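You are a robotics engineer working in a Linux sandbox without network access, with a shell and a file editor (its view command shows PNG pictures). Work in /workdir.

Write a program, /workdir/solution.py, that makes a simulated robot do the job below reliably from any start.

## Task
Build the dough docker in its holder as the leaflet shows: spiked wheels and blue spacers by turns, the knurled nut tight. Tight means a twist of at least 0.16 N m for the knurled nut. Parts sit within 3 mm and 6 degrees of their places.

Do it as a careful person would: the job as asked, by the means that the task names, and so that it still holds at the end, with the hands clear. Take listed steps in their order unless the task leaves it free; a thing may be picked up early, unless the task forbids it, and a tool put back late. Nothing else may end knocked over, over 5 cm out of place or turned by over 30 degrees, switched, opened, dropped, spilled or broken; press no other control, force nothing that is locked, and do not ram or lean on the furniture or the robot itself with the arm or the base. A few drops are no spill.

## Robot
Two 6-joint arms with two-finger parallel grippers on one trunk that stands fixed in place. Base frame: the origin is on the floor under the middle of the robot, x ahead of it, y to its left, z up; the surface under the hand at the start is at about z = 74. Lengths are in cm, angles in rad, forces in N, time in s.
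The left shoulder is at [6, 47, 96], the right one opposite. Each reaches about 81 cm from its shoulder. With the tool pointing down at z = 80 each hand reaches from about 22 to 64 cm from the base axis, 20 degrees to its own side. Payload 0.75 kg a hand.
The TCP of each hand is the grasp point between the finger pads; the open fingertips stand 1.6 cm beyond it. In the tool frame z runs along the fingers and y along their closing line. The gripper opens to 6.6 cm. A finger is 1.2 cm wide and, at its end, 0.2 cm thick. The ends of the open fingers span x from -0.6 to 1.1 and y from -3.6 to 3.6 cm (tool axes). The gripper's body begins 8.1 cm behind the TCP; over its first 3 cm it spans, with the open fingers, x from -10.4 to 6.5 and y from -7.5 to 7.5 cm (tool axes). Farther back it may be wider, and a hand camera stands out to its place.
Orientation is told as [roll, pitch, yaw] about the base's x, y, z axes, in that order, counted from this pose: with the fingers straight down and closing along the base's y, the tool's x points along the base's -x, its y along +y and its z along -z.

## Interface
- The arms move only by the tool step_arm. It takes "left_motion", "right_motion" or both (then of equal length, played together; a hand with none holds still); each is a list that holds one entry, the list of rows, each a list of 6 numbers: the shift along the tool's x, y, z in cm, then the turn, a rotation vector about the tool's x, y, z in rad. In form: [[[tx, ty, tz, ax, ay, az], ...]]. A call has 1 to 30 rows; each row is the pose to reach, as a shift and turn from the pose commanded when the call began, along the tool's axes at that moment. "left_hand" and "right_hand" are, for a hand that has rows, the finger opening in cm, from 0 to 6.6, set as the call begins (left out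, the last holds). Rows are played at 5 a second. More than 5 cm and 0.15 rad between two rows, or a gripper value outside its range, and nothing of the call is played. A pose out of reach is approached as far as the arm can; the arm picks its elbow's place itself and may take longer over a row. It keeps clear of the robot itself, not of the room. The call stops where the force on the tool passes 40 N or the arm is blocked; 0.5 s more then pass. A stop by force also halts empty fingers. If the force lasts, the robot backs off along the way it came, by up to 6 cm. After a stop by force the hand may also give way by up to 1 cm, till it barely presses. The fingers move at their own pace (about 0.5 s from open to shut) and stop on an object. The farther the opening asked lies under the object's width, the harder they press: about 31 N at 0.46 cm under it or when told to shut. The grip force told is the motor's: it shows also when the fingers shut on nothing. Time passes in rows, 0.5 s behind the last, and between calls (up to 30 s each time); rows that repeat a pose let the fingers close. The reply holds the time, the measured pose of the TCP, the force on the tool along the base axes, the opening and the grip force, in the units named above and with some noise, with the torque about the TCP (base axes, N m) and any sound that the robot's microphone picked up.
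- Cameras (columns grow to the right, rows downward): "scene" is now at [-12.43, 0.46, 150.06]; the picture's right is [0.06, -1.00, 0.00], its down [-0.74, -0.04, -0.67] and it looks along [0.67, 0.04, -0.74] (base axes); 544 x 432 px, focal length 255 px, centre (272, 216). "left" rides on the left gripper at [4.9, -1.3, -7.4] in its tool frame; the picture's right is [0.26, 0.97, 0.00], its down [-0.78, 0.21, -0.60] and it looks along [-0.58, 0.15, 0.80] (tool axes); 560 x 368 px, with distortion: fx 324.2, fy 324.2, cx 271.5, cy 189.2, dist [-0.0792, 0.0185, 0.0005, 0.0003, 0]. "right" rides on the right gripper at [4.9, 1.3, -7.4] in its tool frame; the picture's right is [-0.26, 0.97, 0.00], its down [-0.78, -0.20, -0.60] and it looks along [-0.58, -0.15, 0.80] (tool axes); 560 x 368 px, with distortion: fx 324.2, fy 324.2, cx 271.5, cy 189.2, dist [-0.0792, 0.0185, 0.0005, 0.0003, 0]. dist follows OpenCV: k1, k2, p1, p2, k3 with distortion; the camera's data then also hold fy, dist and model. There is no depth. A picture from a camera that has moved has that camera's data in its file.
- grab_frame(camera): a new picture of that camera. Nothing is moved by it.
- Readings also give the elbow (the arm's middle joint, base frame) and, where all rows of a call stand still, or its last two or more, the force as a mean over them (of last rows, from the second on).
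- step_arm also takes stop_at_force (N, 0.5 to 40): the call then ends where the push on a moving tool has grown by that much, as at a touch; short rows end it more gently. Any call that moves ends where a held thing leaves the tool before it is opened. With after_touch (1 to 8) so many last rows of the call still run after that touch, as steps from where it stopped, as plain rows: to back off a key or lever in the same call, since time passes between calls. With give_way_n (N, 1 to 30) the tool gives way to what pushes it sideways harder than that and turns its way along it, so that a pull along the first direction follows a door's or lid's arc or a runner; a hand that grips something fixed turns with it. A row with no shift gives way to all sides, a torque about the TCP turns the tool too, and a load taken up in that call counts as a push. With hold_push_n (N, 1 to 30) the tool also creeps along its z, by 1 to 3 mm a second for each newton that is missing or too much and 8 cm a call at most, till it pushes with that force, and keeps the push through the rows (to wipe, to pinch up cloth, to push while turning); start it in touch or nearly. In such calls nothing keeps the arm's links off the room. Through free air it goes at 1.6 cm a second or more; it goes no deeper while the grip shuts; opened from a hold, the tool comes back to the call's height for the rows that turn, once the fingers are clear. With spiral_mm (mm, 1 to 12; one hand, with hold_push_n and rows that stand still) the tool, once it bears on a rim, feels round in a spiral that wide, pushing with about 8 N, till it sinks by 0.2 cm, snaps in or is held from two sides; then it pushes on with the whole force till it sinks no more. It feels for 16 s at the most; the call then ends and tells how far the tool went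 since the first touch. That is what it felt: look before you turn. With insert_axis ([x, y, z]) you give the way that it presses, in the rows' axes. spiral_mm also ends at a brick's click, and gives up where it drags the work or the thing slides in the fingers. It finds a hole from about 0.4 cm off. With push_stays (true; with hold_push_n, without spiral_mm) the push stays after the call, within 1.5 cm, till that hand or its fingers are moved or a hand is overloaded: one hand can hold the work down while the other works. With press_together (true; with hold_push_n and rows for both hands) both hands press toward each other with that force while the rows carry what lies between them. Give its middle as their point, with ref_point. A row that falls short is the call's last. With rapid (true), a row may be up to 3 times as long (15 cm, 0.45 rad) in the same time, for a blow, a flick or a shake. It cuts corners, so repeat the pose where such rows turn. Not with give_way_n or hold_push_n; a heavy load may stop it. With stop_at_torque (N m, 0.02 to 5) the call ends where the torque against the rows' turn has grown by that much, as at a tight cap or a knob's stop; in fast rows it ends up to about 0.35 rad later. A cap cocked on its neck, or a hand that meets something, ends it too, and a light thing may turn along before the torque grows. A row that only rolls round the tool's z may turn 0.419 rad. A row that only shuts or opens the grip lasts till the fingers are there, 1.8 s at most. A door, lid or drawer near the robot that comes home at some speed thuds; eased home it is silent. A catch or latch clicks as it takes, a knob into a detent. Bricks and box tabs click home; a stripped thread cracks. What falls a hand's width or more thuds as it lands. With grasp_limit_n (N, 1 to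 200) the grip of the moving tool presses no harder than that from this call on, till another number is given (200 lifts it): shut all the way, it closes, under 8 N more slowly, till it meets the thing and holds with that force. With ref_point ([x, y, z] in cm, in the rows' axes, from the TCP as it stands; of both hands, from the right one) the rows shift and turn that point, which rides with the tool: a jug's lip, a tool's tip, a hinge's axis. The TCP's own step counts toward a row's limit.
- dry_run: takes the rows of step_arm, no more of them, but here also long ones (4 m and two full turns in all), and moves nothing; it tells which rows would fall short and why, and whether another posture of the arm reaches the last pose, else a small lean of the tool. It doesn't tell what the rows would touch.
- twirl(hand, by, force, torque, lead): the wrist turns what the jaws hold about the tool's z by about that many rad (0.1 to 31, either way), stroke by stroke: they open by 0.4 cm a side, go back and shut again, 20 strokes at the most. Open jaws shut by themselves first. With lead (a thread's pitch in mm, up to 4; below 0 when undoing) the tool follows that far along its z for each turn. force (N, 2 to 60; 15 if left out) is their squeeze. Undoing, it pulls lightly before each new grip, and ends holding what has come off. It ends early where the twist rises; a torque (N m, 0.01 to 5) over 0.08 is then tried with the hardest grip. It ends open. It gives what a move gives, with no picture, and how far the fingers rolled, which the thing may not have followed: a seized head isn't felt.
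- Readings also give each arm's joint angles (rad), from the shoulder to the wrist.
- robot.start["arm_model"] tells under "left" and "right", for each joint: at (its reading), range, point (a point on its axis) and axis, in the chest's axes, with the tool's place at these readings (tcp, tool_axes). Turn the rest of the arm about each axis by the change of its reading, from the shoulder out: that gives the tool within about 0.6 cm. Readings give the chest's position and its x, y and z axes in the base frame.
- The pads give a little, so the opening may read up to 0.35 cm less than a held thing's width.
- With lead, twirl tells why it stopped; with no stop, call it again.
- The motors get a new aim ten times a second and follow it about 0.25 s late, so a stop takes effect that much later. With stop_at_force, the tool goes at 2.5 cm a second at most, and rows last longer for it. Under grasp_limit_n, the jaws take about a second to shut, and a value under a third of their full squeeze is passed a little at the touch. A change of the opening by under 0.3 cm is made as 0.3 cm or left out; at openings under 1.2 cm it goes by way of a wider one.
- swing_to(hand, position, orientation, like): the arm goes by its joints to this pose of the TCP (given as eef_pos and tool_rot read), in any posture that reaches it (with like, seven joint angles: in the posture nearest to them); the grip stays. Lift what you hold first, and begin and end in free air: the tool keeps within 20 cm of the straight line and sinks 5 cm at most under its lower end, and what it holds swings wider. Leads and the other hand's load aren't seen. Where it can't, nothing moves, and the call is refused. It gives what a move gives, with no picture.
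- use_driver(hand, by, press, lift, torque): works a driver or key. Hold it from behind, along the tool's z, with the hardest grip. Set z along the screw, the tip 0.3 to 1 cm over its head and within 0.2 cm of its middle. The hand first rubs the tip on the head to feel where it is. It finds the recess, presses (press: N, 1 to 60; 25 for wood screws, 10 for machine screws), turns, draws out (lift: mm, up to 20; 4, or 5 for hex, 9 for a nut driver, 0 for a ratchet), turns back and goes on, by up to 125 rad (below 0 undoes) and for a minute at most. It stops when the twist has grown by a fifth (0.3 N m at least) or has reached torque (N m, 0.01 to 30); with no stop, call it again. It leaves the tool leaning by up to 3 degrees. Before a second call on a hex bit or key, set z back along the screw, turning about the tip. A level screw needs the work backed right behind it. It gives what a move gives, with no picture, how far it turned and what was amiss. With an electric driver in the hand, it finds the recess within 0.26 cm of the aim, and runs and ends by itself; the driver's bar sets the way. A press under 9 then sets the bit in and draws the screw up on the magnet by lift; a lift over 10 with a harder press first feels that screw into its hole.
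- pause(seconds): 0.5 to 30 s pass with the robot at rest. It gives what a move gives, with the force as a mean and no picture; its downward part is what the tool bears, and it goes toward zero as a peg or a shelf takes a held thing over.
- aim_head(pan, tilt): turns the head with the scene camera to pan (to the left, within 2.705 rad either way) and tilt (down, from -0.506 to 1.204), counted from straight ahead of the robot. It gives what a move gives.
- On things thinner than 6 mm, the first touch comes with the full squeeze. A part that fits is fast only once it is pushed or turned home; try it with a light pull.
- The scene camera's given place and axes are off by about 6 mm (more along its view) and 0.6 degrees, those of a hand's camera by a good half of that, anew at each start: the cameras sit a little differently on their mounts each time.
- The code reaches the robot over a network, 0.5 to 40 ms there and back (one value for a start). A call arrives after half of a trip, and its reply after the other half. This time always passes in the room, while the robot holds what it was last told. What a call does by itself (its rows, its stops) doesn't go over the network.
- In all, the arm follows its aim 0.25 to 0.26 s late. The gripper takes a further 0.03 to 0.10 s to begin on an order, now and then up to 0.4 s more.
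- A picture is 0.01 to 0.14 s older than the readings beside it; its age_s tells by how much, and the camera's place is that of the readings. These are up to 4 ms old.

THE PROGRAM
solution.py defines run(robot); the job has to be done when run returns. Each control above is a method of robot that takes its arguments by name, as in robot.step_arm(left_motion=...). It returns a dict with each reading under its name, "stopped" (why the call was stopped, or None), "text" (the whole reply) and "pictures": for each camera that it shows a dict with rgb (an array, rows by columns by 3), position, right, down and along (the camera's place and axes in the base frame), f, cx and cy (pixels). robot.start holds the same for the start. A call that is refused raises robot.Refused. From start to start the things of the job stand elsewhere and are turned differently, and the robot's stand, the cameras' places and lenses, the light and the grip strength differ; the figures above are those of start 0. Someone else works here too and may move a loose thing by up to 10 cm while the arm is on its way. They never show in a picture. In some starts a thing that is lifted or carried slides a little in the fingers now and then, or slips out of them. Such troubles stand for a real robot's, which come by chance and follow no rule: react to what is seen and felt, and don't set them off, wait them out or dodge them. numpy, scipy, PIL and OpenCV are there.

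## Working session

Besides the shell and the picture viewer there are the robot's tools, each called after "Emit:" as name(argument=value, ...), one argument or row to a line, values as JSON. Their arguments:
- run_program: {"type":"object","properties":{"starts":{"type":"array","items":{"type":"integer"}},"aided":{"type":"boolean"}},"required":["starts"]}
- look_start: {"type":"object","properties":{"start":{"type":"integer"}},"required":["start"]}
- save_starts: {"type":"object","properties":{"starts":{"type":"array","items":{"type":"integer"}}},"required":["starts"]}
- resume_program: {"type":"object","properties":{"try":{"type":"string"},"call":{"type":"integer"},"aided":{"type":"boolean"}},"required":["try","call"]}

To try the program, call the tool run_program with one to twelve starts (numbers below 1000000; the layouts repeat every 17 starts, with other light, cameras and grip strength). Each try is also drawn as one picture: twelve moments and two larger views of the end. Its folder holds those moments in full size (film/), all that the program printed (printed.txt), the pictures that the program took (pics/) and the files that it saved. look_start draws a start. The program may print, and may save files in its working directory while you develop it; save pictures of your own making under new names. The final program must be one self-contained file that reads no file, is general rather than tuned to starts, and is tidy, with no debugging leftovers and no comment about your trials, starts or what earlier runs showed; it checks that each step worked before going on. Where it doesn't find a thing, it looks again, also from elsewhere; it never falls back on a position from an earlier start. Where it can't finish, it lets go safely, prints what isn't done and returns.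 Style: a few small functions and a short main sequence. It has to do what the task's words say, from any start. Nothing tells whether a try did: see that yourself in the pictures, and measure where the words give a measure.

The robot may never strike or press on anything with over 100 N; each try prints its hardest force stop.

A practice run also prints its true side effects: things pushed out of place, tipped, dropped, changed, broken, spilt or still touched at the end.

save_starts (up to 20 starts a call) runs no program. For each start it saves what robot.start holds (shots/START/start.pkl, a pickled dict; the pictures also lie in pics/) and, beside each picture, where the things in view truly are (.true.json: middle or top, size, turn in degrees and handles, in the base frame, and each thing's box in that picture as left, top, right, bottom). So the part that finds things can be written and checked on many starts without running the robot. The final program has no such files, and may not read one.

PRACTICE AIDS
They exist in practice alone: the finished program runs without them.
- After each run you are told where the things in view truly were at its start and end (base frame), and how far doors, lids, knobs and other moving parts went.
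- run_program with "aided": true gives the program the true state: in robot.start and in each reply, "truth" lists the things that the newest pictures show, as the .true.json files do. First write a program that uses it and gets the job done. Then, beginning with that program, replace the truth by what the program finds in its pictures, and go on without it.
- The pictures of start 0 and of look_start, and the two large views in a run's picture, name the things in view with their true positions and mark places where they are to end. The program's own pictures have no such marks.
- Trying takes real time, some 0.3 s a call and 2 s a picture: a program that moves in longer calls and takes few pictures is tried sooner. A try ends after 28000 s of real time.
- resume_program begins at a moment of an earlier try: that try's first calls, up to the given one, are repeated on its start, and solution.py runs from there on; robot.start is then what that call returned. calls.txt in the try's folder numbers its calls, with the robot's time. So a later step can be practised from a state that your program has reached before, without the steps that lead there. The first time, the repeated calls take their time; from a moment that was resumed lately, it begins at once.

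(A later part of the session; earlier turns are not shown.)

Emit:
run_program(
  starts=[1],
  aided=true,
)

```text
start 1: the program ran to its end; ended at 25 s after 11 calls; force stops 0; side effects: none; picture: runs/008_start1/film.png
truly, at the start (base frame, cm): docker holder middle [38.9, -4.6, 79.4], turned 100.0 degrees; docker frame middle [34.9, -36.1, 75.3], turned -81.0 degrees; spiked wheel middle [22.4, 12.5, 74.7], turned -29.0 degrees; wheel spacer middle [28.2, -6.2, 74.5], turned -13.0 degrees; spiked wheel middle [22.5, 23.7, 74.7], turned 83.0 degrees; wheel spacer middle [27.7, 5.2, 74.5], turned -3.0 degrees; spiked wheel middle [35.1, 15.6, 74.7], turned 93.0 degrees; spiked wheel middle [44.0, 35.1, 74.7], turned 46.0 degrees; spiked wheel middle [44.9, 17.5, 74.7], turned 101.0 degrees; knurled nut middle [24.8, -20.4, 74.7], turned -111.0 degrees; leaflet middle [68.6, 8.0, 87.3], turned -97.0 degrees
truly, at the end (base frame, cm): docker holder middle [46.4, 4.4, 79.4], turned 58.0 degrees; docker frame middle [34.9, -36.1, 75.3], turned -81.0 degrees; spiked wheel middle [22.4, 12.5, 74.7], turned -29.0 degrees; wheel spacer middle [28.2, -6.2, 74.5], turned -13.0 degrees; spiked wheel middle [22.5, 23.7, 74.7], turned 83.0 degrees; wheel spacer middle [27.7, 5.2, 74.5], turned -3.0 degrees; spiked wheel middle [35.1, 15.6, 74.7], turned 93.0 degrees; spiked wheel middle [44.0, 35.1, 74.7], turned 46.0 degrees; spiked wheel middle [45.0, 17.8, 74.7], turned 120.0 degrees; knurled nut middle [24.8, -20.4, 74.7], turned -111.0 degrees; leaflet middle [68.6, 8.0, 87.3], turned -97.0 degrees
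left cmd [37.6  2.8 93. ] err [0.08 0.31 0.13] [-0.003 -0.005  0.009] None [-1.7, 3.0, -0.5] []
left cmd [37.6  2.8 81.5] err [ 0.31 -0.13  0.73] [-0.013 -0.009  0.007] None [-0.2, -0.4, 1.0] []
left cmd [37.6  2.8 81.5] err [-0.27 -0.29  0.66] [-0.007  0.001 -0.004] None [-2.2, 1.9, 4.9] []
4.39 33.6
left cmd [37.6  2.8 83.5] err [-0.55  0.08 -1.32] [ 0.012  0.013 -0.002] None [-0.1, -1.5, -12.0] []
left cmd [43.6  2.8 83.5] err [ 0.32  1.24 -1.21] [0.035 0.023 0.025] None [-7.8, 11.2, -7.9] []
left cmd [49  9 83] err [-3.2  -3.36 -0.76] [-0.016  0.029 -0.052] None [-6.5, -6.0, -7.1] []
left cmd [54 15 83] err [-3.19 -3.87 -0.76] [-0.021  0.033 -0.063] None [-11.0, -3.8, -6.3] []
{'name': 'docker holder', 'centre': [46.4, 4.4, 79.4], 'size': [25.0, 10.0, 10.9], 'yaw': 58.0, 'tilt': 0, 'foot_top_z': [74.0, 84.9]}
left cmd [50.81 11.13 81.24] err [ 0.02 -0.04  0.99] [-0.003  0.003  0.001] None [-4.1, 3.4, 8.6] []
left cmd [50.81 11.13 81.24] err [ 0.12 -0.25  0.74] [-0.013  0.     0.001] None [0.7, -0.9, 1.4] []
left cmd [50.81 11.13 93.24] err [-0.09 -0.06  0.34] [-0.006  0.006 -0.004] None [-4.8, 3.5, -0.4] []
```

```bash
cd /workdir; cat > tools/kin.py <<'E'
import numpy as np, cv2, pickle, time
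from scipy.spatial.transform import Rotation as Rot
np.set_printoptions(precision=3,suppress=True,linewidth=170)
R0=np.diag([-1.,1,-1])
def rpy(r): return Rot.from_euler('xyz',r).as_matrix()@R0
def rv(v): return Rot.from_rotvec(v).as_matrix()
def Rz(a): c,s=np.cos(a),np.sin(a); return np.array([[c,-s,0],[s,c,0],[0,0,1.]])
def Ry(a): c,s=np.cos(a),np.sin(a); return np.array([[c,0,s],[0,1.,0],[-s,0,c]])
def Rx(a): c,s=np.cos(a),np.sin(a); return np.array([[1.,0,0],[0,c,-s],[0,s,c]])
SH={'left':np.array([6,47,96.]),'right':np.array([6,-47,96.])}
UP=np.array([5.955,0,30.]); FORE=30.; HAND=19.98
LO=np.array([-3.054,-1.815,0.2,-3.054,-1.832,-3.054]); HI=np.array([3.054,1.2217,3.106,3.054,2.199,3.054])
def fk(side,q):
    A=Rz(q[0])@Ry(q[1]); B=A@Ry(q[2]); R=B@Rz(q[3])@Ry(q[4])@Rz(q[5])
    return SH[side]+A@UP+B[:,2]*FORE+R[:,2]*HAND,R
def ik(side,p,R):
    w=p-R[:,2]*HAND-SH[side]; r=np.hypot(w[0],w[1]); d=np.linalg.norm(w); u=np.linalg.norm(UP); off=np.arctan2(UP[0],UP[2])
    c=(d*d-u*u-FORE**2)/(2*u*FORE)
    if abs(c)>1: return None
    e=np.arccos(c); q0=np.arctan2(w[1],w[0]); q1=np.arctan2(r,w[2])-np.arctan2(FORE*np.sin(e),u+FORE*np.cos(e))-off; q2=e+off
    M=(Rz(q0)@Ry(q1+q2)).T@R
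    return np.array([q0,q1,q2,np.arctan2(M[1,2],M[0,2]),np.arccos(np.clip(M[2,2],-1,1)),np.arctan2(M[2,1],-M[2,0])])
def ok(side,p,R,m=0.05):
    q=ik(side,p,R); return q is not None and (q>LO+m).all() and (q<HI-m).all()
def joints(side,r):
    q=np.array(r[side+'_joint angles'])[[0,1,3,4,5,6]]
    return q*([-1,1,1,-1,1,-1] if side=='left' else 1)
LOG=[]
def save():
    pickle.dump(LOG,open('log.pkl','wb'))
class Arm:
    def __init__(s,robot,side):
        s.r=robot; s.side=side; s.last=robot.start
        s.p=np.array(robot.start[side+'_eef_pos'],float); s.R=rpy(robot.start[side+'_tool_rot'])
    def meas(s): return np.array(s.last[s.side+'_eef_pos']), rpy(s.last[s.side+'_tool_rot'])
    def play(s,poses,hand=None,tag=None,**kw):
        rows=[[float(x) for x in np.r_[s.R.T@(p-s.p),Rot.from_matrix(s.R.T@R).as_rotvec()]] for p,R in poses]
        a={s.side+'_motion':[rows]}
        if hand is not None: a[s.side+'_hand']=hand
        s.last=s.r.step_arm(**a,**kw)
        s.p,s.R=poses[-1]
        LOG.append(dict(kind='move',side=s.side,p=s.p,R=s.R,tag=tag,r={k:v for k,v in s.last.items() if k not in('pictures','text')}))
        if 'out of reach' in s.last['text'] or s.last['stopped']:
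            print('!!',s.last['stopped'],[l for l in s.last['text'].split('\n') if 'reach' in l]); s.p,s.R=s.meas()
        return s.last
    def go(s,p,R,hand=None,step=4.,hold=2,**kw):
        p=np.array(p,float); d=p-s.p; v=Rot.from_matrix(s.R.T@R).as_rotvec()
        n=max(1,int(np.ceil(max(np.linalg.norm(d)/step,np.linalg.norm(v)/0.14))))
        poses=[(s.p+d*(i+1)/n,s.R@rv(v*(i+1)/n)) for i in range(n)]
        poses+=[poses[-1]]*min(hold,30-n)
        return s.play(poses,hand,**kw)
    def goj(s,p,R,hand=None,hold=2,**kw):
        a=ik(s.side,s.p,s.R); b=ik(s.side,np.array(p,float),R)
        n=1
        while True:
            poses=[fk(s.side,a+(b-a)*i/n) for i in range(n+1)]
            if all(np.linalg.norm(x[0]-y[0])<4.5 and Rot.from_matrix(x[1].T@y[1]).magnitude()<0.14 for x,y in zip(poses,poses[1:])): break
            n+=1
        poses=poses[1:]+[poses[-1]]*hold
        for i in range(0,len(poses),30): r=s.play(poses[i:i+30],hand,**kw)
        return r
    def pic(s,tag=None):
        r=s.r.grab_frame(camera=s.side)
        LOG.append(dict(kind='pic',side=s.side,tag=tag,pic=r['pictures'][s.side],truth=r.get('truth'),p=s.p,R=s.R,r={k:v for k,v in s.last.items() if k not in('pictures','text')}))
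        return r['pictures'][s.side]
def lean(az,tilt,spin):
    "tool pointing down, tipped by tilt toward azimuth az, spun about its z"
    return Rz(az)@Ry(-tilt)@R0@Rz(spin)
E
cp tools/kin.py solution.py; cat >> solution.py <<'E'
def run(robot):
    L=Arm(robot,'left'); Rr=Arm(robot,'right')
    Rr.goj([30,-35,104],rpy([0,0,0]))
    for k,(p,R) in enumerate([([38,9,96],rpy([0,0,0])),([40,0,93],lean(-0.5,0.55,2.9)),([30,25,80],rpy([0,0,0]))]):
        print(ok('left',np.array(p,float),R),ik('left',np.array(p,float),R))
        L.goj(p,R); q=ik('left',L.p,L.R)
        seq=list(range(1,9))+list(range(7,-9,-1))+list(range(-7,1))
        for i in seq:
            L.play([fk('left',q+i*0.003)],tag=('tri',k,i))
        for i in range(3):
            L.last=robot.pause(seconds=2); LOG.append(dict(kind='move',side='left',p=L.p,R=L.R,tag=('pause',k,i),r={k:v for k,v in L.last.items() if k not in('pictures','text')}))
    save()
E
```

```text
(no output)
```

Emit:
run_program(
  starts=[2],
)

```text
start 2: the program ran to its end; ended at 109 s after 109 calls; force stops 0; side effects: none; picture: runs/009_start2/film.png
truly, at the start (base frame, cm): docker holder middle [38.0, 1.0, 79.4], turned -90.0 degrees; docker frame middle [38.9, -25.7, 75.3], turned -72.0 degrees; spiked wheel middle [22.1, 18.2, 74.7], turned -170.0 degrees; spiked wheel middle [22.9, 39.4, 74.7], turned 151.0 degrees; spiked wheel middle [35.4, 20.7, 74.7], turned 63.0 degrees; spiked wheel middle [53.1, 35.1, 74.7], turned -101.0 degrees; spiked wheel middle [48.3, 15.5, 74.7], turned -60.0 degrees; leaflet middle [66.0, 4.4, 87.3], turned -98.0 degrees
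truly, at the end (base frame, cm): docker holder middle [38.0, 1.0, 79.4], turned -90.0 degrees; docker frame middle [38.9, -25.7, 75.3], turned -72.0 degrees; spiked wheel middle [22.1, 18.2, 74.7], turned -170.0 degrees; spiked wheel middle [22.9, 39.4, 74.7], turned 151.0 degrees; spiked wheel middle [35.4, 20.7, 74.7], turned 63.0 degrees; spiked wheel middle [53.1, 35.1, 74.7], turned -101.0 degrees; spiked wheel middle [48.3, 15.5, 74.7], turned -60.0 degrees; leaflet middle [66.0, 4.4, 87.3], turned -98.0 degrees
True [-0.871  0.511  1.17   0.     1.461 -0.871]
True [-1.037  0.524  1.351  0.375  0.818  2.168]
True [-0.742  0.269  2.194  0.     0.679 -0.742]
```

```bash
cd /workdir; ls runs/009_start2; python3 -c "import matplotlib; print(matplotlib.__version__)"; cat > /tmp/a.py <<'E'
import sys; sys.path.insert(0,'tools')
from kin import *
import glob
log=pickle.load(open(glob.glob('runs/009_start2/**/log.pkl',recursive=True)[0],'rb'))
for e in log:
    if e['side']!='left': continue
    r=e['r']; qc=ik('left',e['p'],e['R']); qm=ik('left',np.array(r['left_eef_pos']),rpy(r['left_tool_rot'])); qj=joints('left',r)
    if e['tag'] is None: q0=qc
    if e['tag'] is None or e['tag'][1]<2: print(e['tag'],np.round((qm-q0)*1000,1),np.round((qj-q0)*1000).astype(int),np.round(r['left_eef_pos']-e['p'],2),r['left_contact_force'])
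E
python3 /tmp/a.py
```

```text
calls.txt
film
film.png
log.pkl
pics
printed.txt
solution.py
None [-1.4  3.5 -4.4  7.1  9.3  1.8] [-2  2 -4  5 10  4] [ 0.    0.11 -0.04] [-3.0, 3.6, -0.9]
('tri', 0, 1) [-0.9  2.8 -3.3  8.4  2.6  1.2] [-2  4 -4  9  3  4] [ 0.03 -0.17  0.2 ] [-0.5, 1.8, -0.2]
('tri', 0, 2) [-0.6  6.1 -2.6 12.6  8.2  3. ] [ 0  7 -4 12 10  4] [-0.05 -0.25  0.25] [-1.6, 0.7, 0.8]
('tri', 0, 3) [ 2.5  6.7  0.7 12.4  7.1  3.1] [ 2  7 -1 12  9  4] [-0.04 -0.35  0.36] [1.0, -0.6, 1.9]
('tri', 0, 4) [ 4.1  9.2  2.6 18.3  9.5  4.1] [ 4  9  3 17 10  5] [-0.02 -0.38  0.41] [-0.2, -0.9, 1.1]
('tri', 0, 5) [10.8 14.9  4.8 16.6 16.3 10.2] [11 14  6 17 16 12] [ 0.01 -0.28  0.3 ] [0.6, -0.5, 0.7]
('tri', 0, 6) [10.6 17.8  7.7 23.  19.5 10.3] [11 18  6 23 21 12] [-0.05 -0.34  0.31] [-0.2, -0.2, 0.8]
('tri', 0, 7) [11.9 19.6  8.7 28.4 22.7 11.1] [12 21  6 28 24 12] [-0.05 -0.4   0.43] [-0.2, -0.3, 1.3]
('tri', 0, 8) [17.9 23.5 11.1 27.3 26.7 17.5] [18 23 10 28 28 18] [ 0.   -0.35  0.39] [0.8, -0.7, 0.6]
('tri', 0, 7) [17.8 24.5 10.2 27.2 26.7 17.4] [18 23 10 28 26 19] [ 0.07 -0.13  0.15] [-1.0, 0.1, 0.1]
('tri', 0, 6) [17.2 23.  13.  23.7 24.4 17.1] [18 23 10 23 28 19] [ 0.05  0.06 -0.09] [-1.2, 2.2, 0.2]
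('tri', 0, 5) [17.9 23.1 12.6 21.7 23.8 18.1] [18 23 10 21 26 19] [ 0.12  0.28 -0.32] [-2.2, 2.8, -0.8]
('tri', 0, 4) [16.4 23.9  9.4 19.2 17.7 14.7] [16 23 10 19 17 16] [ 0.23  0.29 -0.5 ] [1.0, -0.9, 0.0]
('tri', 0, 3) [14.7 23.4  9.1 16.5 15.5 13.2] [14 23  8 16 17 14] [ 0.23  0.39 -0.7 ] [-1.9, 1.8, -1.8]
('tri', 0, 2) [10.3 24.4  5.9 15.2 12.1  6.8] [11 23  6 14 12  9] [ 0.21  0.36 -0.9 ] [0.3, -0.4, -1.0]
('tri', 0, 1) [ 5.9 23.1  4.5 14.9  8.4  2.3] [ 5 23  5 14  9  4] [ 0.18  0.37 -1.03] [-0.9, 1.4, -2.6]
('tri', 0, 0) [ 3.6 22.6  3.6 10.  -0.6  0.5] [ 4 23  3  9  0  2] [ 0.23  0.31 -1.23] [0.8, -1.0, -0.4]
('tri', 0, -1) [ 2.1 20.   0.5  5.  -3.8  0.5] [ 2 20  1  5 -4  0] [ 0.27  0.32 -1.25] [0.7, -0.1, -2.2]
('tri', 0, -2) [-1.2 17.5 -6.8  2.2 -3.4 -3.5] [-2 16 -6  2 -4 -2] [ 0.29  0.29 -1.15] [2.6, -0.8, -0.4]
('tri', 0, -3) [-6.8 16.5 -9.2  1.  -3.  -8.9] [-7 16 -9  0 -4 -9] [ 0.17  0.29 -1.27] [-1.5, 0.0, -2.1]
('tri', 0, -4) [-7.9 12.9 -8.7 -2.6 -7.2 -9.6] [-9 13 -9 -3 -5 -9] [ 0.2   0.38 -1.35] [0.2, -0.6, -1.1]
('tri', 0, -5) [-11.7  11.7 -19.4  -6.9  -8.6 -13.9] [-10  11 -18  -7 -11 -12] [ 0.24  0.21 -1.21] [2.0, -3.3, -0.1]
('tri', 0, -6) [-16.4   8.2 -17.2  -7.8 -11.7 -18.5] [-16   7 -18  -9 -11 -17] [ 0.14  0.27 -1.35] [-0.8, -0.7, -1.8]
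('tri', 0, -7) [-17.4   6.3 -22.  -12.7 -12.7 -20.9] [-17   6 -22 -12 -14 -19] [ 0.2   0.31 -1.36] [0.9, -0.4, -1.8]
('tri', 0, -8) [-19.8   5.3 -26.5 -14.2 -12.4 -23.2] [-19   6 -27 -14 -12 -23] [ 0.23  0.36 -1.42] [0.9, 0.7, -1.7]
('tri', 0, -7) [-19.6   0.7 -27.1 -14.7 -22.1 -22.6] [-19   0 -29 -16 -21 -23] [ 0.27 -0.02 -0.91] [3.8, -4.6, 0.3]
('tri', 0, -6) [-20.2   0.9 -27.2 -12.9 -18.5 -23.4] [-19   0 -29 -14 -18 -23] [ 0.14 -0.19 -0.67] [2.5, -1.8, 1.0]
('tri', 0, -5) [-20.3   1.3 -26.7 -10.1 -12.6 -24. ] [-19   0 -27 -10 -12 -23] [ 0.01 -0.29 -0.46] [2.4, -2.7, 0.8]
('tri', 0, -4) [-17.5   0.1 -19.6  -6.4 -13.9 -21.6] [-17   0 -20  -5 -14 -21] [ 0.01 -0.27 -0.38] [1.7, -3.4, 1.4]
('tri', 0, -3) [-13.    1.1 -17.3  -5.2  -9.2 -16.4] [-14   0 -16  -5  -9 -16] [ 0.03 -0.23 -0.25] [1.8, -2.7, 1.0]
('tri', 0, -2) [-11.    1.6 -14.7  -3.8   0.6 -13.6] [-10   0 -15  -3   0 -14] [-0.11 -0.18 -0.12] [-2.0, 1.3, 0.6]
('tri', 0, -1) [-11.1   0.5 -13.2   4.9  -0.4 -13.5] [-10   0 -13   3   0 -12] [-0.07 -0.3   0.13] [0.3, -0.5, 1.6]
('tri', 0, 0) [-7.4 -0.1 -6.8  4.4 -1.9 -7.8] [-7  0 -8  3  0 -7] [-0.09 -0.33  0.21] [-0.4, -0.8, 1.6]
('pause', 0, 0) [-6.2  1.5 -8.2  5.4  2.2 -6.8] [-5  0 -8  3  2 -5] [-0.06 -0.24  0.17] [-0.1, -0.3, 0.0]
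('pause', 0, 1) [-5.2  2.3 -8.5  3.9  3.  -5.6] [-5  2 -8  3  3 -5] [-0.05 -0.22  0.14] [-0.2, -0.4, 0.1]
('pause', 0, 2) [-5.4  3.  -8.9  5.2  4.3 -6. ] [-5  2 -8  3  3 -5] [-0.05 -0.2   0.12] [-1.7, -0.3, -0.4]
None [ 5.8  0.4 -8.6  4.6  3.1 -2.7] [ 6  0 -9  7  2 -4] [0.43 0.09 0.3 ] [0.8, -0.5, 0.9]
('tri', 1, 1) [ 5.7  1.5 -6.   5.   5.5  1.4] [ 6  1 -5  7  4  0] [ 0.26 -0.06  0.41] [-0.5, 0.0, 1.7]
('tri', 1, 2) [ 5.1  5.5 -1.6 10.1  8.4  0.7] [ 6  5 -2 11  8  1] [ 0.1  -0.14  0.31] [0.5, -0.3, 1.3]
('tri', 1, 3) [ 5.1  9.8 -2.8  8.5 15.8  4.2] [ 6  8 -2 11 13  3] [-0.06 -0.28  0.33] [-1.4, 0.8, 1.3]
('tri', 1, 4) [ 5.1 11.6  3.4 24.3 14.   2.4] [ 6 10  3 23 15  3] [-0.05 -0.33  0.39] [0.2, -0.5, 1.1]
('tri', 1, 5) [10.  12.7  9.4 22.7 15.   8.5] [ 9 12 10 25 15  7] [-0.05 -0.27  0.38] [0.5, -0.2, 0.6]
('tri', 1, 6) [14.5 16.9 10.5 23.3 18.4 12.6] [14 15 12 25 16 14] [ 0.01 -0.26  0.36] [-0.9, 0.4, 0.8]
('tri', 1, 7) [16.8 20.  11.  25.3 23.8 16.2] [18 19 12 25 22 19] [-0.   -0.31  0.43] [0.7, -1.0, 0.7]
('tri', 1, 8) [20.1 23.4 13.5 24.2 29.7 23.7] [21 22 14 25 30 24] [-0.05 -0.28  0.38] [-0.8, 0.1, 1.4]
('tri', 1, 7) [20.3 24.1 14.2 31.4 27.3 22.4] [21 22 16 33 25 21] [ 0.16 -0.    0.09] [-0.6, 1.6, 0.5]
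('tri', 1, 6) [20.1 22.8 16.5 29.7 23.7 19.6] [21 22 16 30 23 21] [ 0.22  0.23 -0.2 ] [-0.2, -0.9, 0.7]
('tri', 1, 5) [20.5 23.  16.3 24.3 17.8 20.1] [21 22 16 26 18 19] [ 0.31  0.35 -0.47] [-0.2, 1.2, -0.7]
('tri', 1, 4) [19.  23.8 14.9 20.7 17.3 14.3] [19 22 16 21 16 15] [ 0.34  0.5  -0.77] [-1.0, 0.3, -1.0]
('tri', 1, 3) [12.9 22.4 10.9 19.1 17.6  7.4] [12 22 10 21 18  7] [ 0.21  0.44 -0.85] [-0.3, 1.9, -0.5]
('tri', 1, 2) [11.8 22.9  5.  17.1 18.5  7.8] [11 22  7 19 18  7] [ 0.32  0.52 -0.97] [-0.6, 2.5, -1.0]
('tri', 1, 1) [ 7.5 23.5  4.  16.  12.3  6.9] [ 7 22  5 18 11  7] [ 0.27  0.48 -1.22] [-0.7, 1.3, -1.8]
('tri', 1, 0) [ 2.5 22.8 -1.  15.9 10.5 -3.1] [ 2 22  0 16  9 -2] [ 0.24  0.41 -1.27] [0.4, -0.9, -0.7]
('tri', 1, -1) [ -1.6  21.    0.6  15.7   1.2 -12.9] [ -1  21   0  16   2 -11] [ 0.19  0.38 -1.45] [1.1, -1.4, -1.3]
('tri', 1, -2) [ -1.1  20.6  -2.1   5.3   3.4 -10.4] [ -1  21  -2   5   2 -11] [ 0.23  0.56 -1.7 ] [0.8, -1.5, -1.0]
('tri', 1, -3) [ -7.1  16.7  -4.3   6.6  -0.8 -13.9] [ -7  15  -4   5  -3 -13] [ 0.15  0.46 -1.65] [0.7, 0.0, -0.5]
('tri', 1, -4) [ -7.6  13.8  -4.8   2.3  -2.6 -14.8] [ -7  14  -5   4  -3 -16] [ 0.22  0.61 -1.78] [0.9, 0.5, -1.1]
('tri', 1, -5) [-11.9  10.8  -9.7  -2.3  -6.6 -16.7] [-12  10 -11  -3  -6 -16] [ 0.17  0.49 -1.71] [0.5, -0.6, -1.9]
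('tri', 1, -6) [-12.5   7.2 -14.1  -7.3  -9.  -17.2] [-12   7 -14  -5 -10 -19] [ 0.28  0.53 -1.64] [0.7, 0.9, -1.6]
('tri', 1, -7) [-13.9   5.5 -16.5 -14.2 -13.1 -16.7] [-14   7 -18 -12 -12 -19] [ 0.32  0.55 -1.76] [-0.4, -0.4, -1.6]
('tri', 1, -8) [-17.9   1.8 -18.9 -16.9 -14.1 -19.8] [-17   1 -19 -17 -13 -19] [ 0.26  0.56 -1.77] [2.0, 0.2, -1.5]
('tri', 1, -7) [-19.3   1.4 -19.9 -15.9 -16.2 -18.9] [-19   1 -21 -14 -17 -21] [ 0.1   0.22 -1.37] [0.7, -1.1, -1.5]
('tri', 1, -6) [-19.8   2.2 -22.1 -14.2 -10.9 -20.4] [-19   1 -21 -14 -13 -21] [-0.04  0.03 -1.06] [0.0, -1.5, -0.7]
('tri', 1, -5) [-19.    1.  -18.5  -2.3 -12.5 -19.5] [-19   1 -19  -1 -13 -21] [-0.02 -0.07 -0.76] [2.8, -3.9, -0.2]
('tri', 1, -4) [-16.2   2.3 -20.   -9.4  -5.3  -9.2] [-17   1 -18  -7  -8 -13] [-0.11 -0.16 -0.57] [0.6, -1.2, -0.8]
('tri', 1, -3) [-15.9   0.6 -16.1   2.7  -5.2 -16. ] [-15   1 -18   2  -5 -14] [-0.12 -0.24 -0.26] [0.3, -1.5, 0.5]
('tri', 1, -2) [ -8.8   1.7 -16.5  -4.2   0.3  -1.4] [ -8   1 -16  -1   1  -4] [-0.02 -0.19 -0.09] [-0.2, -0.1, 0.2]
('tri', 1, -1) [ -8.7   1.7 -14.    9.9   2.2  -9. ] [ -8   1 -14  12   2 -11] [ 0.   -0.26  0.17] [-0.1, -1.8, 1.8]
('tri', 1, 0) [-6.6  2.1 -6.9 10.6  1.4 -7.8] [-7  1 -5 14  1 -9] [-0.1  -0.29  0.18] [-0.7, -1.8, 1.6]
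('pause', 1, 0) [-4.9  2.1 -3.2 12.5 -0.9 -8.6] [-5  1 -4 14 -1 -9] [-0.03 -0.18  0.07] [0.4, -1.4, 1.0]
('pause', 1, 1) [-4.7  2.1 -1.9 12.1  0.6 -8.8] [-5  1 -2 14 -1 -9] [-0.05 -0.12  0.01] [-0.4, -0.5, 0.7]
('pause', 1, 2) [-4.6  1.9  0.  12.3 -1.  -7.7] [-3  1 -2 12 -1 -7] [-0.06 -0.1  -0.04] [0.2, 0.0, 0.5]
None [ -2.4  10.9 -11.    3.8   4.9   8.7] [ -2  12 -11   3   5   9] [ 0.13 -0.16 -0.15] [1.9, -2.0, -1.4]Traceback (most recent call last):
  File "<string>", line 1, in <module>
    import matplotlib; print(matplotlib.__version__)
    ^^^^^^^^^^^^^^^^^
ModuleNotFoundError: No module named 'matplotlib'
```

```bash
cd /workdir; cp tools/kin.py solution.py; cat >> solution.py <<'E'
CAM={'left':(np.array([4.86,-1.3,-7.4]),np.array([-0.577,0.153,0.802])),'right':(np.array([4.86,1.3,-7.4]),np.array([-0.577,-0.153,0.802]))}
def run(robot):
    L=Arm(robot,'left'); Rr=Arm(robot,'right')
    H=[t for t in robot.start['truth'] if t['name']=='docker holder'][0]
    c=np.array(H['centre']); c[2]=75
    rng=np.random.default_rng(1)
    for A,B in((L,Rr),(Rr,L)):
        B.goj([25,40*(1 if B is L else -1),104],rpy([0,0,0]))
        side=A.side; ps=[]
        while len(ps)<14:
            R=lean(rng.uniform(-3.14,3.14),rng.uniform(0,0.7),rng.uniform(-3.14,3.14))
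            look=np.array([-0.42,0.12*(1 if side=='left' else -1),0.9]); look/=np.linalg.norm(look)
            d=rng.uniform(25,36); p=c-R@look*d-R@CAM[side][0]
            if p[2]>91 and p[0]<48 and ok(side,p,R,0.12): ps.append((p,R))
        ps.sort(key=lambda x:ik(side,*x)[5]+ik(side,*x)[3])
        for p,R in ps:
            A.goj(p,R); A.pic('holder')
        p,R=ps[-1]
        for d in ([1.5,0,0],[0,1.5,0],[0,0,1.5]):
            for sg in (1,-1):
                if ok(side,p+sg*np.array(d),R):
                    A.go(p+sg*np.array(d),R); A.go(p,R); A.pic('back')
    save()
E
```

```text
(no output)
```

Emit:
run_program(
  starts=[2,13],
  aided=true,
)

```text
start 2: the program ran to its end; ended at 99 s after 95 calls; force stops 0; side effects: none; picture: runs/010_start2/film.png
truly, at the start (base frame, cm): docker holder middle [38.0, 1.0, 79.4], turned -90.0 degrees; docker frame middle [38.9, -25.7, 75.3], turned -72.0 degrees; spiked wheel middle [22.1, 18.2, 74.7], turned -170.0 degrees; spiked wheel middle [22.9, 39.4, 74.7], turned 151.0 degrees; spiked wheel middle [35.4, 20.7, 74.7], turned 63.0 degrees; spiked wheel middle [53.1, 35.1, 74.7], turned -101.0 degrees; spiked wheel middle [48.3, 15.5, 74.7], turned -60.0 degrees; leaflet middle [66.0, 4.4, 87.3], turned -98.0 degrees
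truly, at the end (base frame, cm): docker holder middle [38.0, 1.0, 79.4], turned -90.0 degrees; docker frame middle [38.9, -25.7, 75.3], turned -72.0 degrees; spiked wheel middle [22.1, 18.2, 74.7], turned -170.0 degrees; wheel spacer middle [28.5, 18.0, 74.5], turned -95.0 degrees; spiked wheel middle [22.9, 39.4, 74.7], turned 151.0 degrees; wheel spacer middle [26.4, 10.2, 74.5], turned -72.0 degrees; spiked wheel middle [35.4, 20.7, 74.7], turned 63.0 degrees; wheel spacer middle [24.6, -0.4, 74.5], turned 15.0 degrees; spiked wheel middle [53.1, 35.1, 74.7], turned -101.0 degrees; wheel spacer middle [23.5, 4.6, 74.5], turned -17.0 degrees; spiked wheel middle [48.3, 15.5, 74.7], turned -60.0 degrees; knurled nut middle [18.8, -4.6, 74.7], turned -10.0 degrees; leaflet middle [66.0, 4.4, 87.3], turned -98.0 degrees

start 13: the program ran to its end; ended at 102 s after 95 calls; force stops 0; side effects: none; picture: runs/010_start13/film.png
truly, at the start (base frame, cm): docker holder middle [38.3, 0.1, 79.4], turned 91.0 degrees; docker frame middle [39.3, -29.7, 75.3], turned -96.0 degrees; spiked wheel middle [28.3, 18.6, 74.7], turned -91.0 degrees; wheel spacer middle [25.8, 12.4, 74.5], turned 88.0 degrees; spiked wheel middle [23.9, 31.8, 74.7], turned 72.0 degrees; wheel spacer middle [25.0, 2.9, 74.5], turned -176.0 degrees; spiked wheel middle [36.0, 17.7, 74.7], turned -18.0 degrees; spiked wheel middle [40.7, 32.5, 74.7], turned 88.0 degrees; wheel spacer middle [29.4, -14.0, 74.5], turned -58.0 degrees; spiked wheel middle [45.1, 20.0, 74.7], turned -44.0 degrees; leaflet middle [61.8, 11.0, 87.3], turned -88.0 degrees
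truly, at the end (base frame, cm): docker holder middle [38.3, 0.1, 79.4], turned 91.0 degrees; docker frame middle [39.3, -29.7, 75.3], turned -96.0 degrees; spiked wheel middle [28.3, 18.6, 74.7], turned -91.0 degrees; wheel spacer middle [25.8, 12.4, 74.5], turned 88.0 degrees; spiked wheel middle [23.9, 31.8, 74.7], turned 72.0 degrees; wheel spacer middle [25.0, 2.9, 74.5], turned -176.0 degrees; spiked wheel middle [36.0, 17.7, 74.7], turned -18.0 degrees; wheel spacer middle [20.5, 8.6, 74.5], turned 59.0 degrees; spiked wheel middle [40.7, 32.5, 74.7], turned 88.0 degrees; wheel spacer middle [29.4, -14.0, 74.5], turned -58.0 degrees; spiked wheel middle [45.1, 20.0, 74.7], turned -44.0 degrees; leaflet middle [61.8, 11.0, 87.3], turned -88.0 degrees
```

```bash
cd /workdir; cat > tools/vis0.py <<'E'
import sys; sys.path.insert(0,'/workdir/tools')
from kin import *
def campose(pic):
    R=np.c_[pic['right'],pic['down'],pic['along']]; U,_,V=np.linalg.svd(R); return np.array(pic['position'],float),U@V
def proj(pic,Pc):
    x=Pc[...,:2]/Pc[...,2:]; 
    if 'dist' in pic:
        k1,k2,p1,p2,_=pic['dist']; r2=(x*x).sum(-1,keepdims=True); a,b=x[...,:1],x[...,1:]
        x=x*(1+k1*r2+k2*r2*r2)+np.concatenate([2*p1*a*b+p2*(r2+2*a*a),p1*(r2+2*b*b)+2*p2*a*b],-1)
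    return x*pic['f']+[pic['cx'],pic['cy']]
def ray(pic,uv):
    K=np.array([[pic['f'],0,pic['cx']],[0,pic['f'],pic['cy']],[0,0,1]])
    x=cv2.undistortPoints(np.array(uv,float).reshape(-1,1,2),K,np.array(pic.get('dist',np.zeros(5)),float)).reshape(-1,2)
    return np.c_[x,np.ones(len(x))]
def circle(c,r,n=48):
    a=np.arange(n+1)*2*np.pi/n; return np.array(c)+r*np.c_[np.cos(a),np.sin(a),0*a]
def seg(a,b,n=20): return np.linspace(a,b,n)
def draw(im,uv,sc,col=(0,0,255)):
    cv2.polylines(im,[np.round(((uv+.5)*sc-.5)*16).astype(np.int32)],False,col,1,cv2.LINE_AA,4)
def big(pic,sc): return cv2.resize(pic['rgb'][:,:,::-1],None,fx=sc,fy=sc,interpolation=cv2.INTER_CUBIC)
def tile(ims,cols):
    H=max(i.shape[0] for i in ims);W=max(i.shape[1] for i in ims)
    ims=[cv2.copyMakeBorder(i,0,H-i.shape[0],0,W-i.shape[1],0) for i in ims]
    while len(ims)%cols: ims.append(ims[0]*0)
    return np.vstack([np.hstack(ims[i:i+cols]) for i in range(0,len(ims),cols)])
E
cat > /tmp/a.py <<'E'
import sys; sys.path.insert(0,'tools')
from vis0 import *
log=pickle.load(open('runs/010_start2/log.pkl','rb'))
pics=[e for e in log if e['kind']=='pic' and e['tag']=='holder']
ims=[]
for e in pics[::2][:12]:
    pic=e['pic']; p,R=campose(pic); im=big(pic,1)
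    Hp,HR=np.array([38,1,74.]),Rz(-np.pi/2)
    cs=np.array([[-12.5,-5,1],[12.5,-5,1],[12.5,5,1],[-12.5,5,1],[-12.5,-5,1]])
    for P in [seg(a,b) for a,b in zip(cs,cs[1:])]+[circle([-8.3,0,2.5],1.6)]:
        draw(im,proj(pic,(P@HR.T+Hp-p)@R),1)
    ims.append(im)
cv2.imwrite('v/a.png',tile(ims,3))
E
python3 /tmp/a.py
```

```text
(no output)
```

View /workdir/v/a.png

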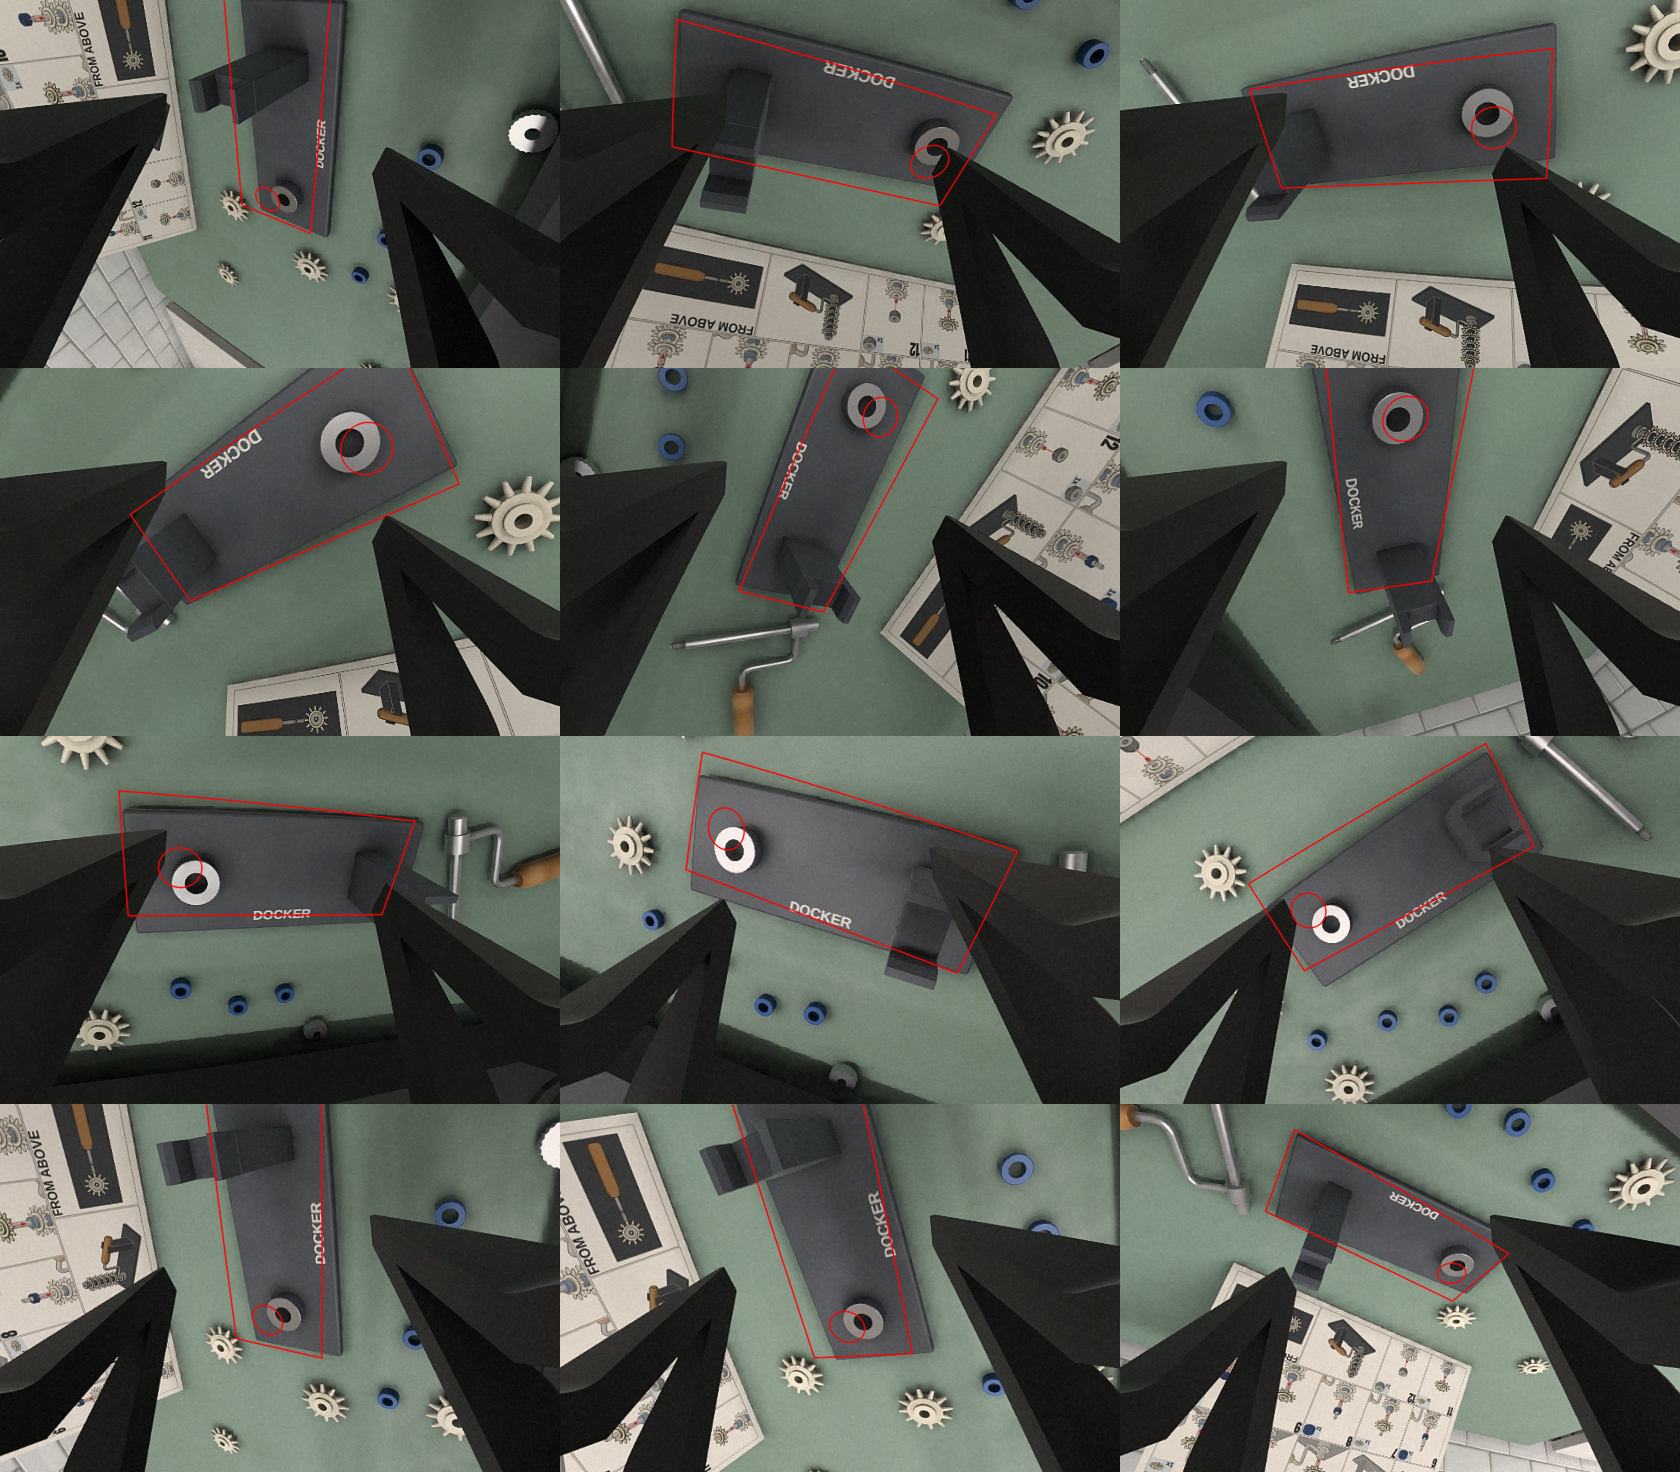

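```bash
cd /workdir; cp tools/kin.py solution.py; cat >> solution.py <<'E'
def run(robot):
    L=Arm(robot,'left'); Rr=Arm(robot,'right')
    for A,y in ((L,1),(Rr,-1)):
        A.goj([40,48*y,86],rpy([0,0.25,-0.8*y]))
        for o in (6.6,5.5,4,2.7,2,1,0):
            A.go(A.p,A.R,hand=o,hold=4); A.pic(('open',o))
        A.go(A.p,A.R,hand=6.6,hold=4)
        A.goj([36,30*y,100],rpy([0,0,0]))
    if robot.start['left_eef_pos'][1]<20:
        for yaw in (0,1.57):
            L.goj([36,12,96],rpy([0,0,yaw]))
            Rr.goj([36,-14,103],lean(1.57,1.0,0.0)); Rr.pic('side')
            robot.grab_frame(camera='scene')
        L.goj([36,30,100],rpy([0,0,0]))
        Rr.goj([32,-25,92],rpy([0,0.6,0.6])); Rr.pic('plate')
        Rr.goj([32,-25,86],rpy([0,0.2,2.6])); Rr.pic('plate')
        for x,z in ((22,80),(18,78),(16,78),(14,78),(20,90),(18,90)):
          for R in (rpy([0,0,0]),rpy([0,0,1.57]),lean(1.57,0.52,3.14)):
            p=np.array([x,-10,z]); d=Rr.R.T@(p-Rr.p); v=Rot.from_matrix(Rr.R.T@R).as_rotvec()
            print(x,z,robot.dry_run(right_motion=[[list(map(float,np.r_[d,v]))]])['text'][:250])
    save()
E
```

```text
(no output)
```

Emit:
run_program(
  starts=[2,13],
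  aided=true,
)

```text
start 2: the program ran to its end; ended at 38 s after 34 calls; force stops 0; side effects: none; picture: runs/011_start2/film.png
truly, at the start (base frame, cm): docker holder middle [38.0, 1.0, 79.4], turned -90.0 degrees; docker frame middle [38.9, -25.7, 75.3], turned -72.0 degrees; spiked wheel middle [22.1, 18.2, 74.7], turned -170.0 degrees; spiked wheel middle [22.9, 39.4, 74.7], turned 151.0 degrees; spiked wheel middle [35.4, 20.7, 74.7], turned 63.0 degrees; spiked wheel middle [53.1, 35.1, 74.7], turned -101.0 degrees; spiked wheel middle [48.3, 15.5, 74.7], turned -60.0 degrees; leaflet middle [66.0, 4.4, 87.3], turned -98.0 degrees
truly, at the end (base frame, cm): docker holder middle [38.0, 1.0, 79.4], turned -90.0 degrees; docker frame middle [38.9, -25.7, 75.3], turned -72.0 degrees; spiked wheel middle [22.1, 18.2, 74.7], turned -170.0 degrees; spiked wheel middle [22.9, 39.4, 74.7], turned 151.0 degrees; spiked wheel middle [35.4, 20.7, 74.7], turned 63.0 degrees; spiked wheel middle [53.1, 35.1, 74.7], turned -101.0 degrees; spiked wheel middle [48.3, 15.5, 74.7], turned -60.0 degrees; leaflet middle [66.0, 4.4, 87.3], turned -98.0 degrees

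start 13: the program ran to its end; ended at 62 s after 65 calls; force stops 0; side effects: none; picture: runs/011_start13/film.png
truly, at the start (base frame, cm): docker holder middle [38.3, 0.1, 79.4], turned 91.0 degrees; docker frame middle [39.3, -29.7, 75.3], turned -96.0 degrees; spiked wheel middle [28.3, 18.6, 74.7], turned -91.0 degrees; wheel spacer middle [25.8, 12.4, 74.5], turned 88.0 degrees; spiked wheel middle [23.9, 31.8, 74.7], turned 72.0 degrees; wheel spacer middle [25.0, 2.9, 74.5], turned -176.0 degrees; spiked wheel middle [36.0, 17.7, 74.7], turned -18.0 degrees; spiked wheel middle [40.7, 32.5, 74.7], turned 88.0 degrees; wheel spacer middle [29.4, -14.0, 74.5], turned -58.0 degrees; spiked wheel middle [45.1, 20.0, 74.7], turned -44.0 degrees; leaflet middle [61.8, 11.0, 87.3], turned -88.0 degrees
truly, at the end (base frame, cm): docker holder middle [38.3, 0.1, 79.4], turned 91.0 degrees; docker frame middle [39.3, -29.7, 75.3], turned -96.0 degrees; spiked wheel middle [28.3, 18.6, 74.7], turned -91.0 degrees; wheel spacer middle [25.8, 12.4, 74.5], turned 88.0 degrees; spiked wheel middle [23.9, 31.8, 74.7], turned 72.0 degrees; wheel spacer middle [25.0, 2.9, 74.5], turned -176.0 degrees; spiked wheel middle [36.0, 17.7, 74.7], turned -18.0 degrees; spiked wheel middle [40.7, 32.5, 74.7], turned 88.0 degrees; wheel spacer middle [29.4, -14.0, 74.5], turned -58.0 degrees; spiked wheel middle [45.1, 20.0, 74.7], turned -44.0 degrees; knurled nut middle [19.9, -21.2, 74.7], turned 50.0 degrees; leaflet middle [61.8, 11.0, 87.3], turned -88.0 degrees
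22 80 every row is in reach
22 80 right hand would fall short: row 1 (row 1: the arm would meet the robot's body; short by 1.5 cm and 0.087 rad; no clear posture reaches the last pose from here; it does with the tool turned by [0.0, 0.262, 0.0] rad about the base axes)
22 80 right hand would fall short: row 1 (row 1: joint 6 at its end (1 is at the shoulder); short by 5.8 cm and 0.681 rad; no clear posture reaches the last pose from here; it does with the tool turned by [0.0, 0.227, 0.14] rad about the base axes)
18 78 right hand would fall short: row 1 (row 1: the arm would meet the robot's body; short by 7.0 cm and 0.82 rad; no clear posture reaches the last pose from here)
18 78 right hand would fall short: row 1 (row 1: the arm would meet the robot's body; short by 7.9 cm and 0.367 rad; no clear posture reaches the last pose from here)
18 78 right hand would fall short: row 1 (row 1: the arm would meet the robot's body; short by 7.8 cm and 0.75 rad; no clear posture reaches the last pose from here)
16 78 right hand would fall short: row 1 (row 1: the arm would meet the robot's body; short by 9.6 cm and 1.065 rad; no clear posture reaches the last pose from here)
16 78 right hand would fall short: row 1 (row 1: the arm would meet the robot's body; short by 9.9 cm and 0.436 rad; no clear posture reaches the last pose from here)
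16 78 right hand would fall short: row 1 (row 1: the arm would meet the robot's body; short by 9.3 cm and 0.855 rad; no clear posture reaches the last pose from here)
14 78 right hand would fall short: row 1 (row 1: the arm would meet the robot's body; short by 11.7 cm and 1.222 rad; no clear posture reaches the last pose from here)
14 78 right hand would fall short: row 1 (row 1: the arm would meet the robot's body; short by 11.5 cm and 0.489 rad; no clear posture reaches the last pose from here)
14 78 right hand would fall short: row 1 (row 1: the arm would meet the robot's body; short by 10.7 cm and 0.925 rad; no clear posture reaches the last pose from here)
20 90 every row is in reach
20 90 every row is in reach
20 90 right hand would fall short: row 1 (row 1: joint 6 at its end (1 is at the shoulder); short by 5.0 cm and 0.576 rad; another posture of the arm reaches the last pose)
18 90 every row is in reach
18 90 every row is in reach
18 90 right hand would fall short: row 1 (row 1: joint 6 at its end (1 is at the shoulder); short by 4.9 cm and 0.524 rad; another posture of the arm reaches the last pose)
```

```bash
cd /workdir; cat > /tmp/a.py <<'E'
import sys; sys.path.insert(0,'tools')
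from vis0 import *
log=pickle.load(open('runs/011_start13/log.pkl','rb'))
pics=[e for e in log if e['kind']=='pic']
ims=[big(e['pic'],1) for e in pics if e['tag'][0]=='open' and e['side']=='left' and e['tag'][1] in (6.6,4,2,0)]+[big(e['pic'],1)[::-1,::-1] for e in pics if e['tag'] in('side','plate')]
import glob
f=sorted(glob.glob('runs/011_start13/pics/*scene.png'))
ims+= [np.hstack([cv2.resize(cv2.imread(x)[0:184,140:280],None,fx=2,fy=2,interpolation=cv2.INTER_CUBIC) for x in f[1:]])]
cv2.imwrite('v/a.png',tile(ims,3))
E
python3 /tmp/a.py
```

```text
(no output)
```

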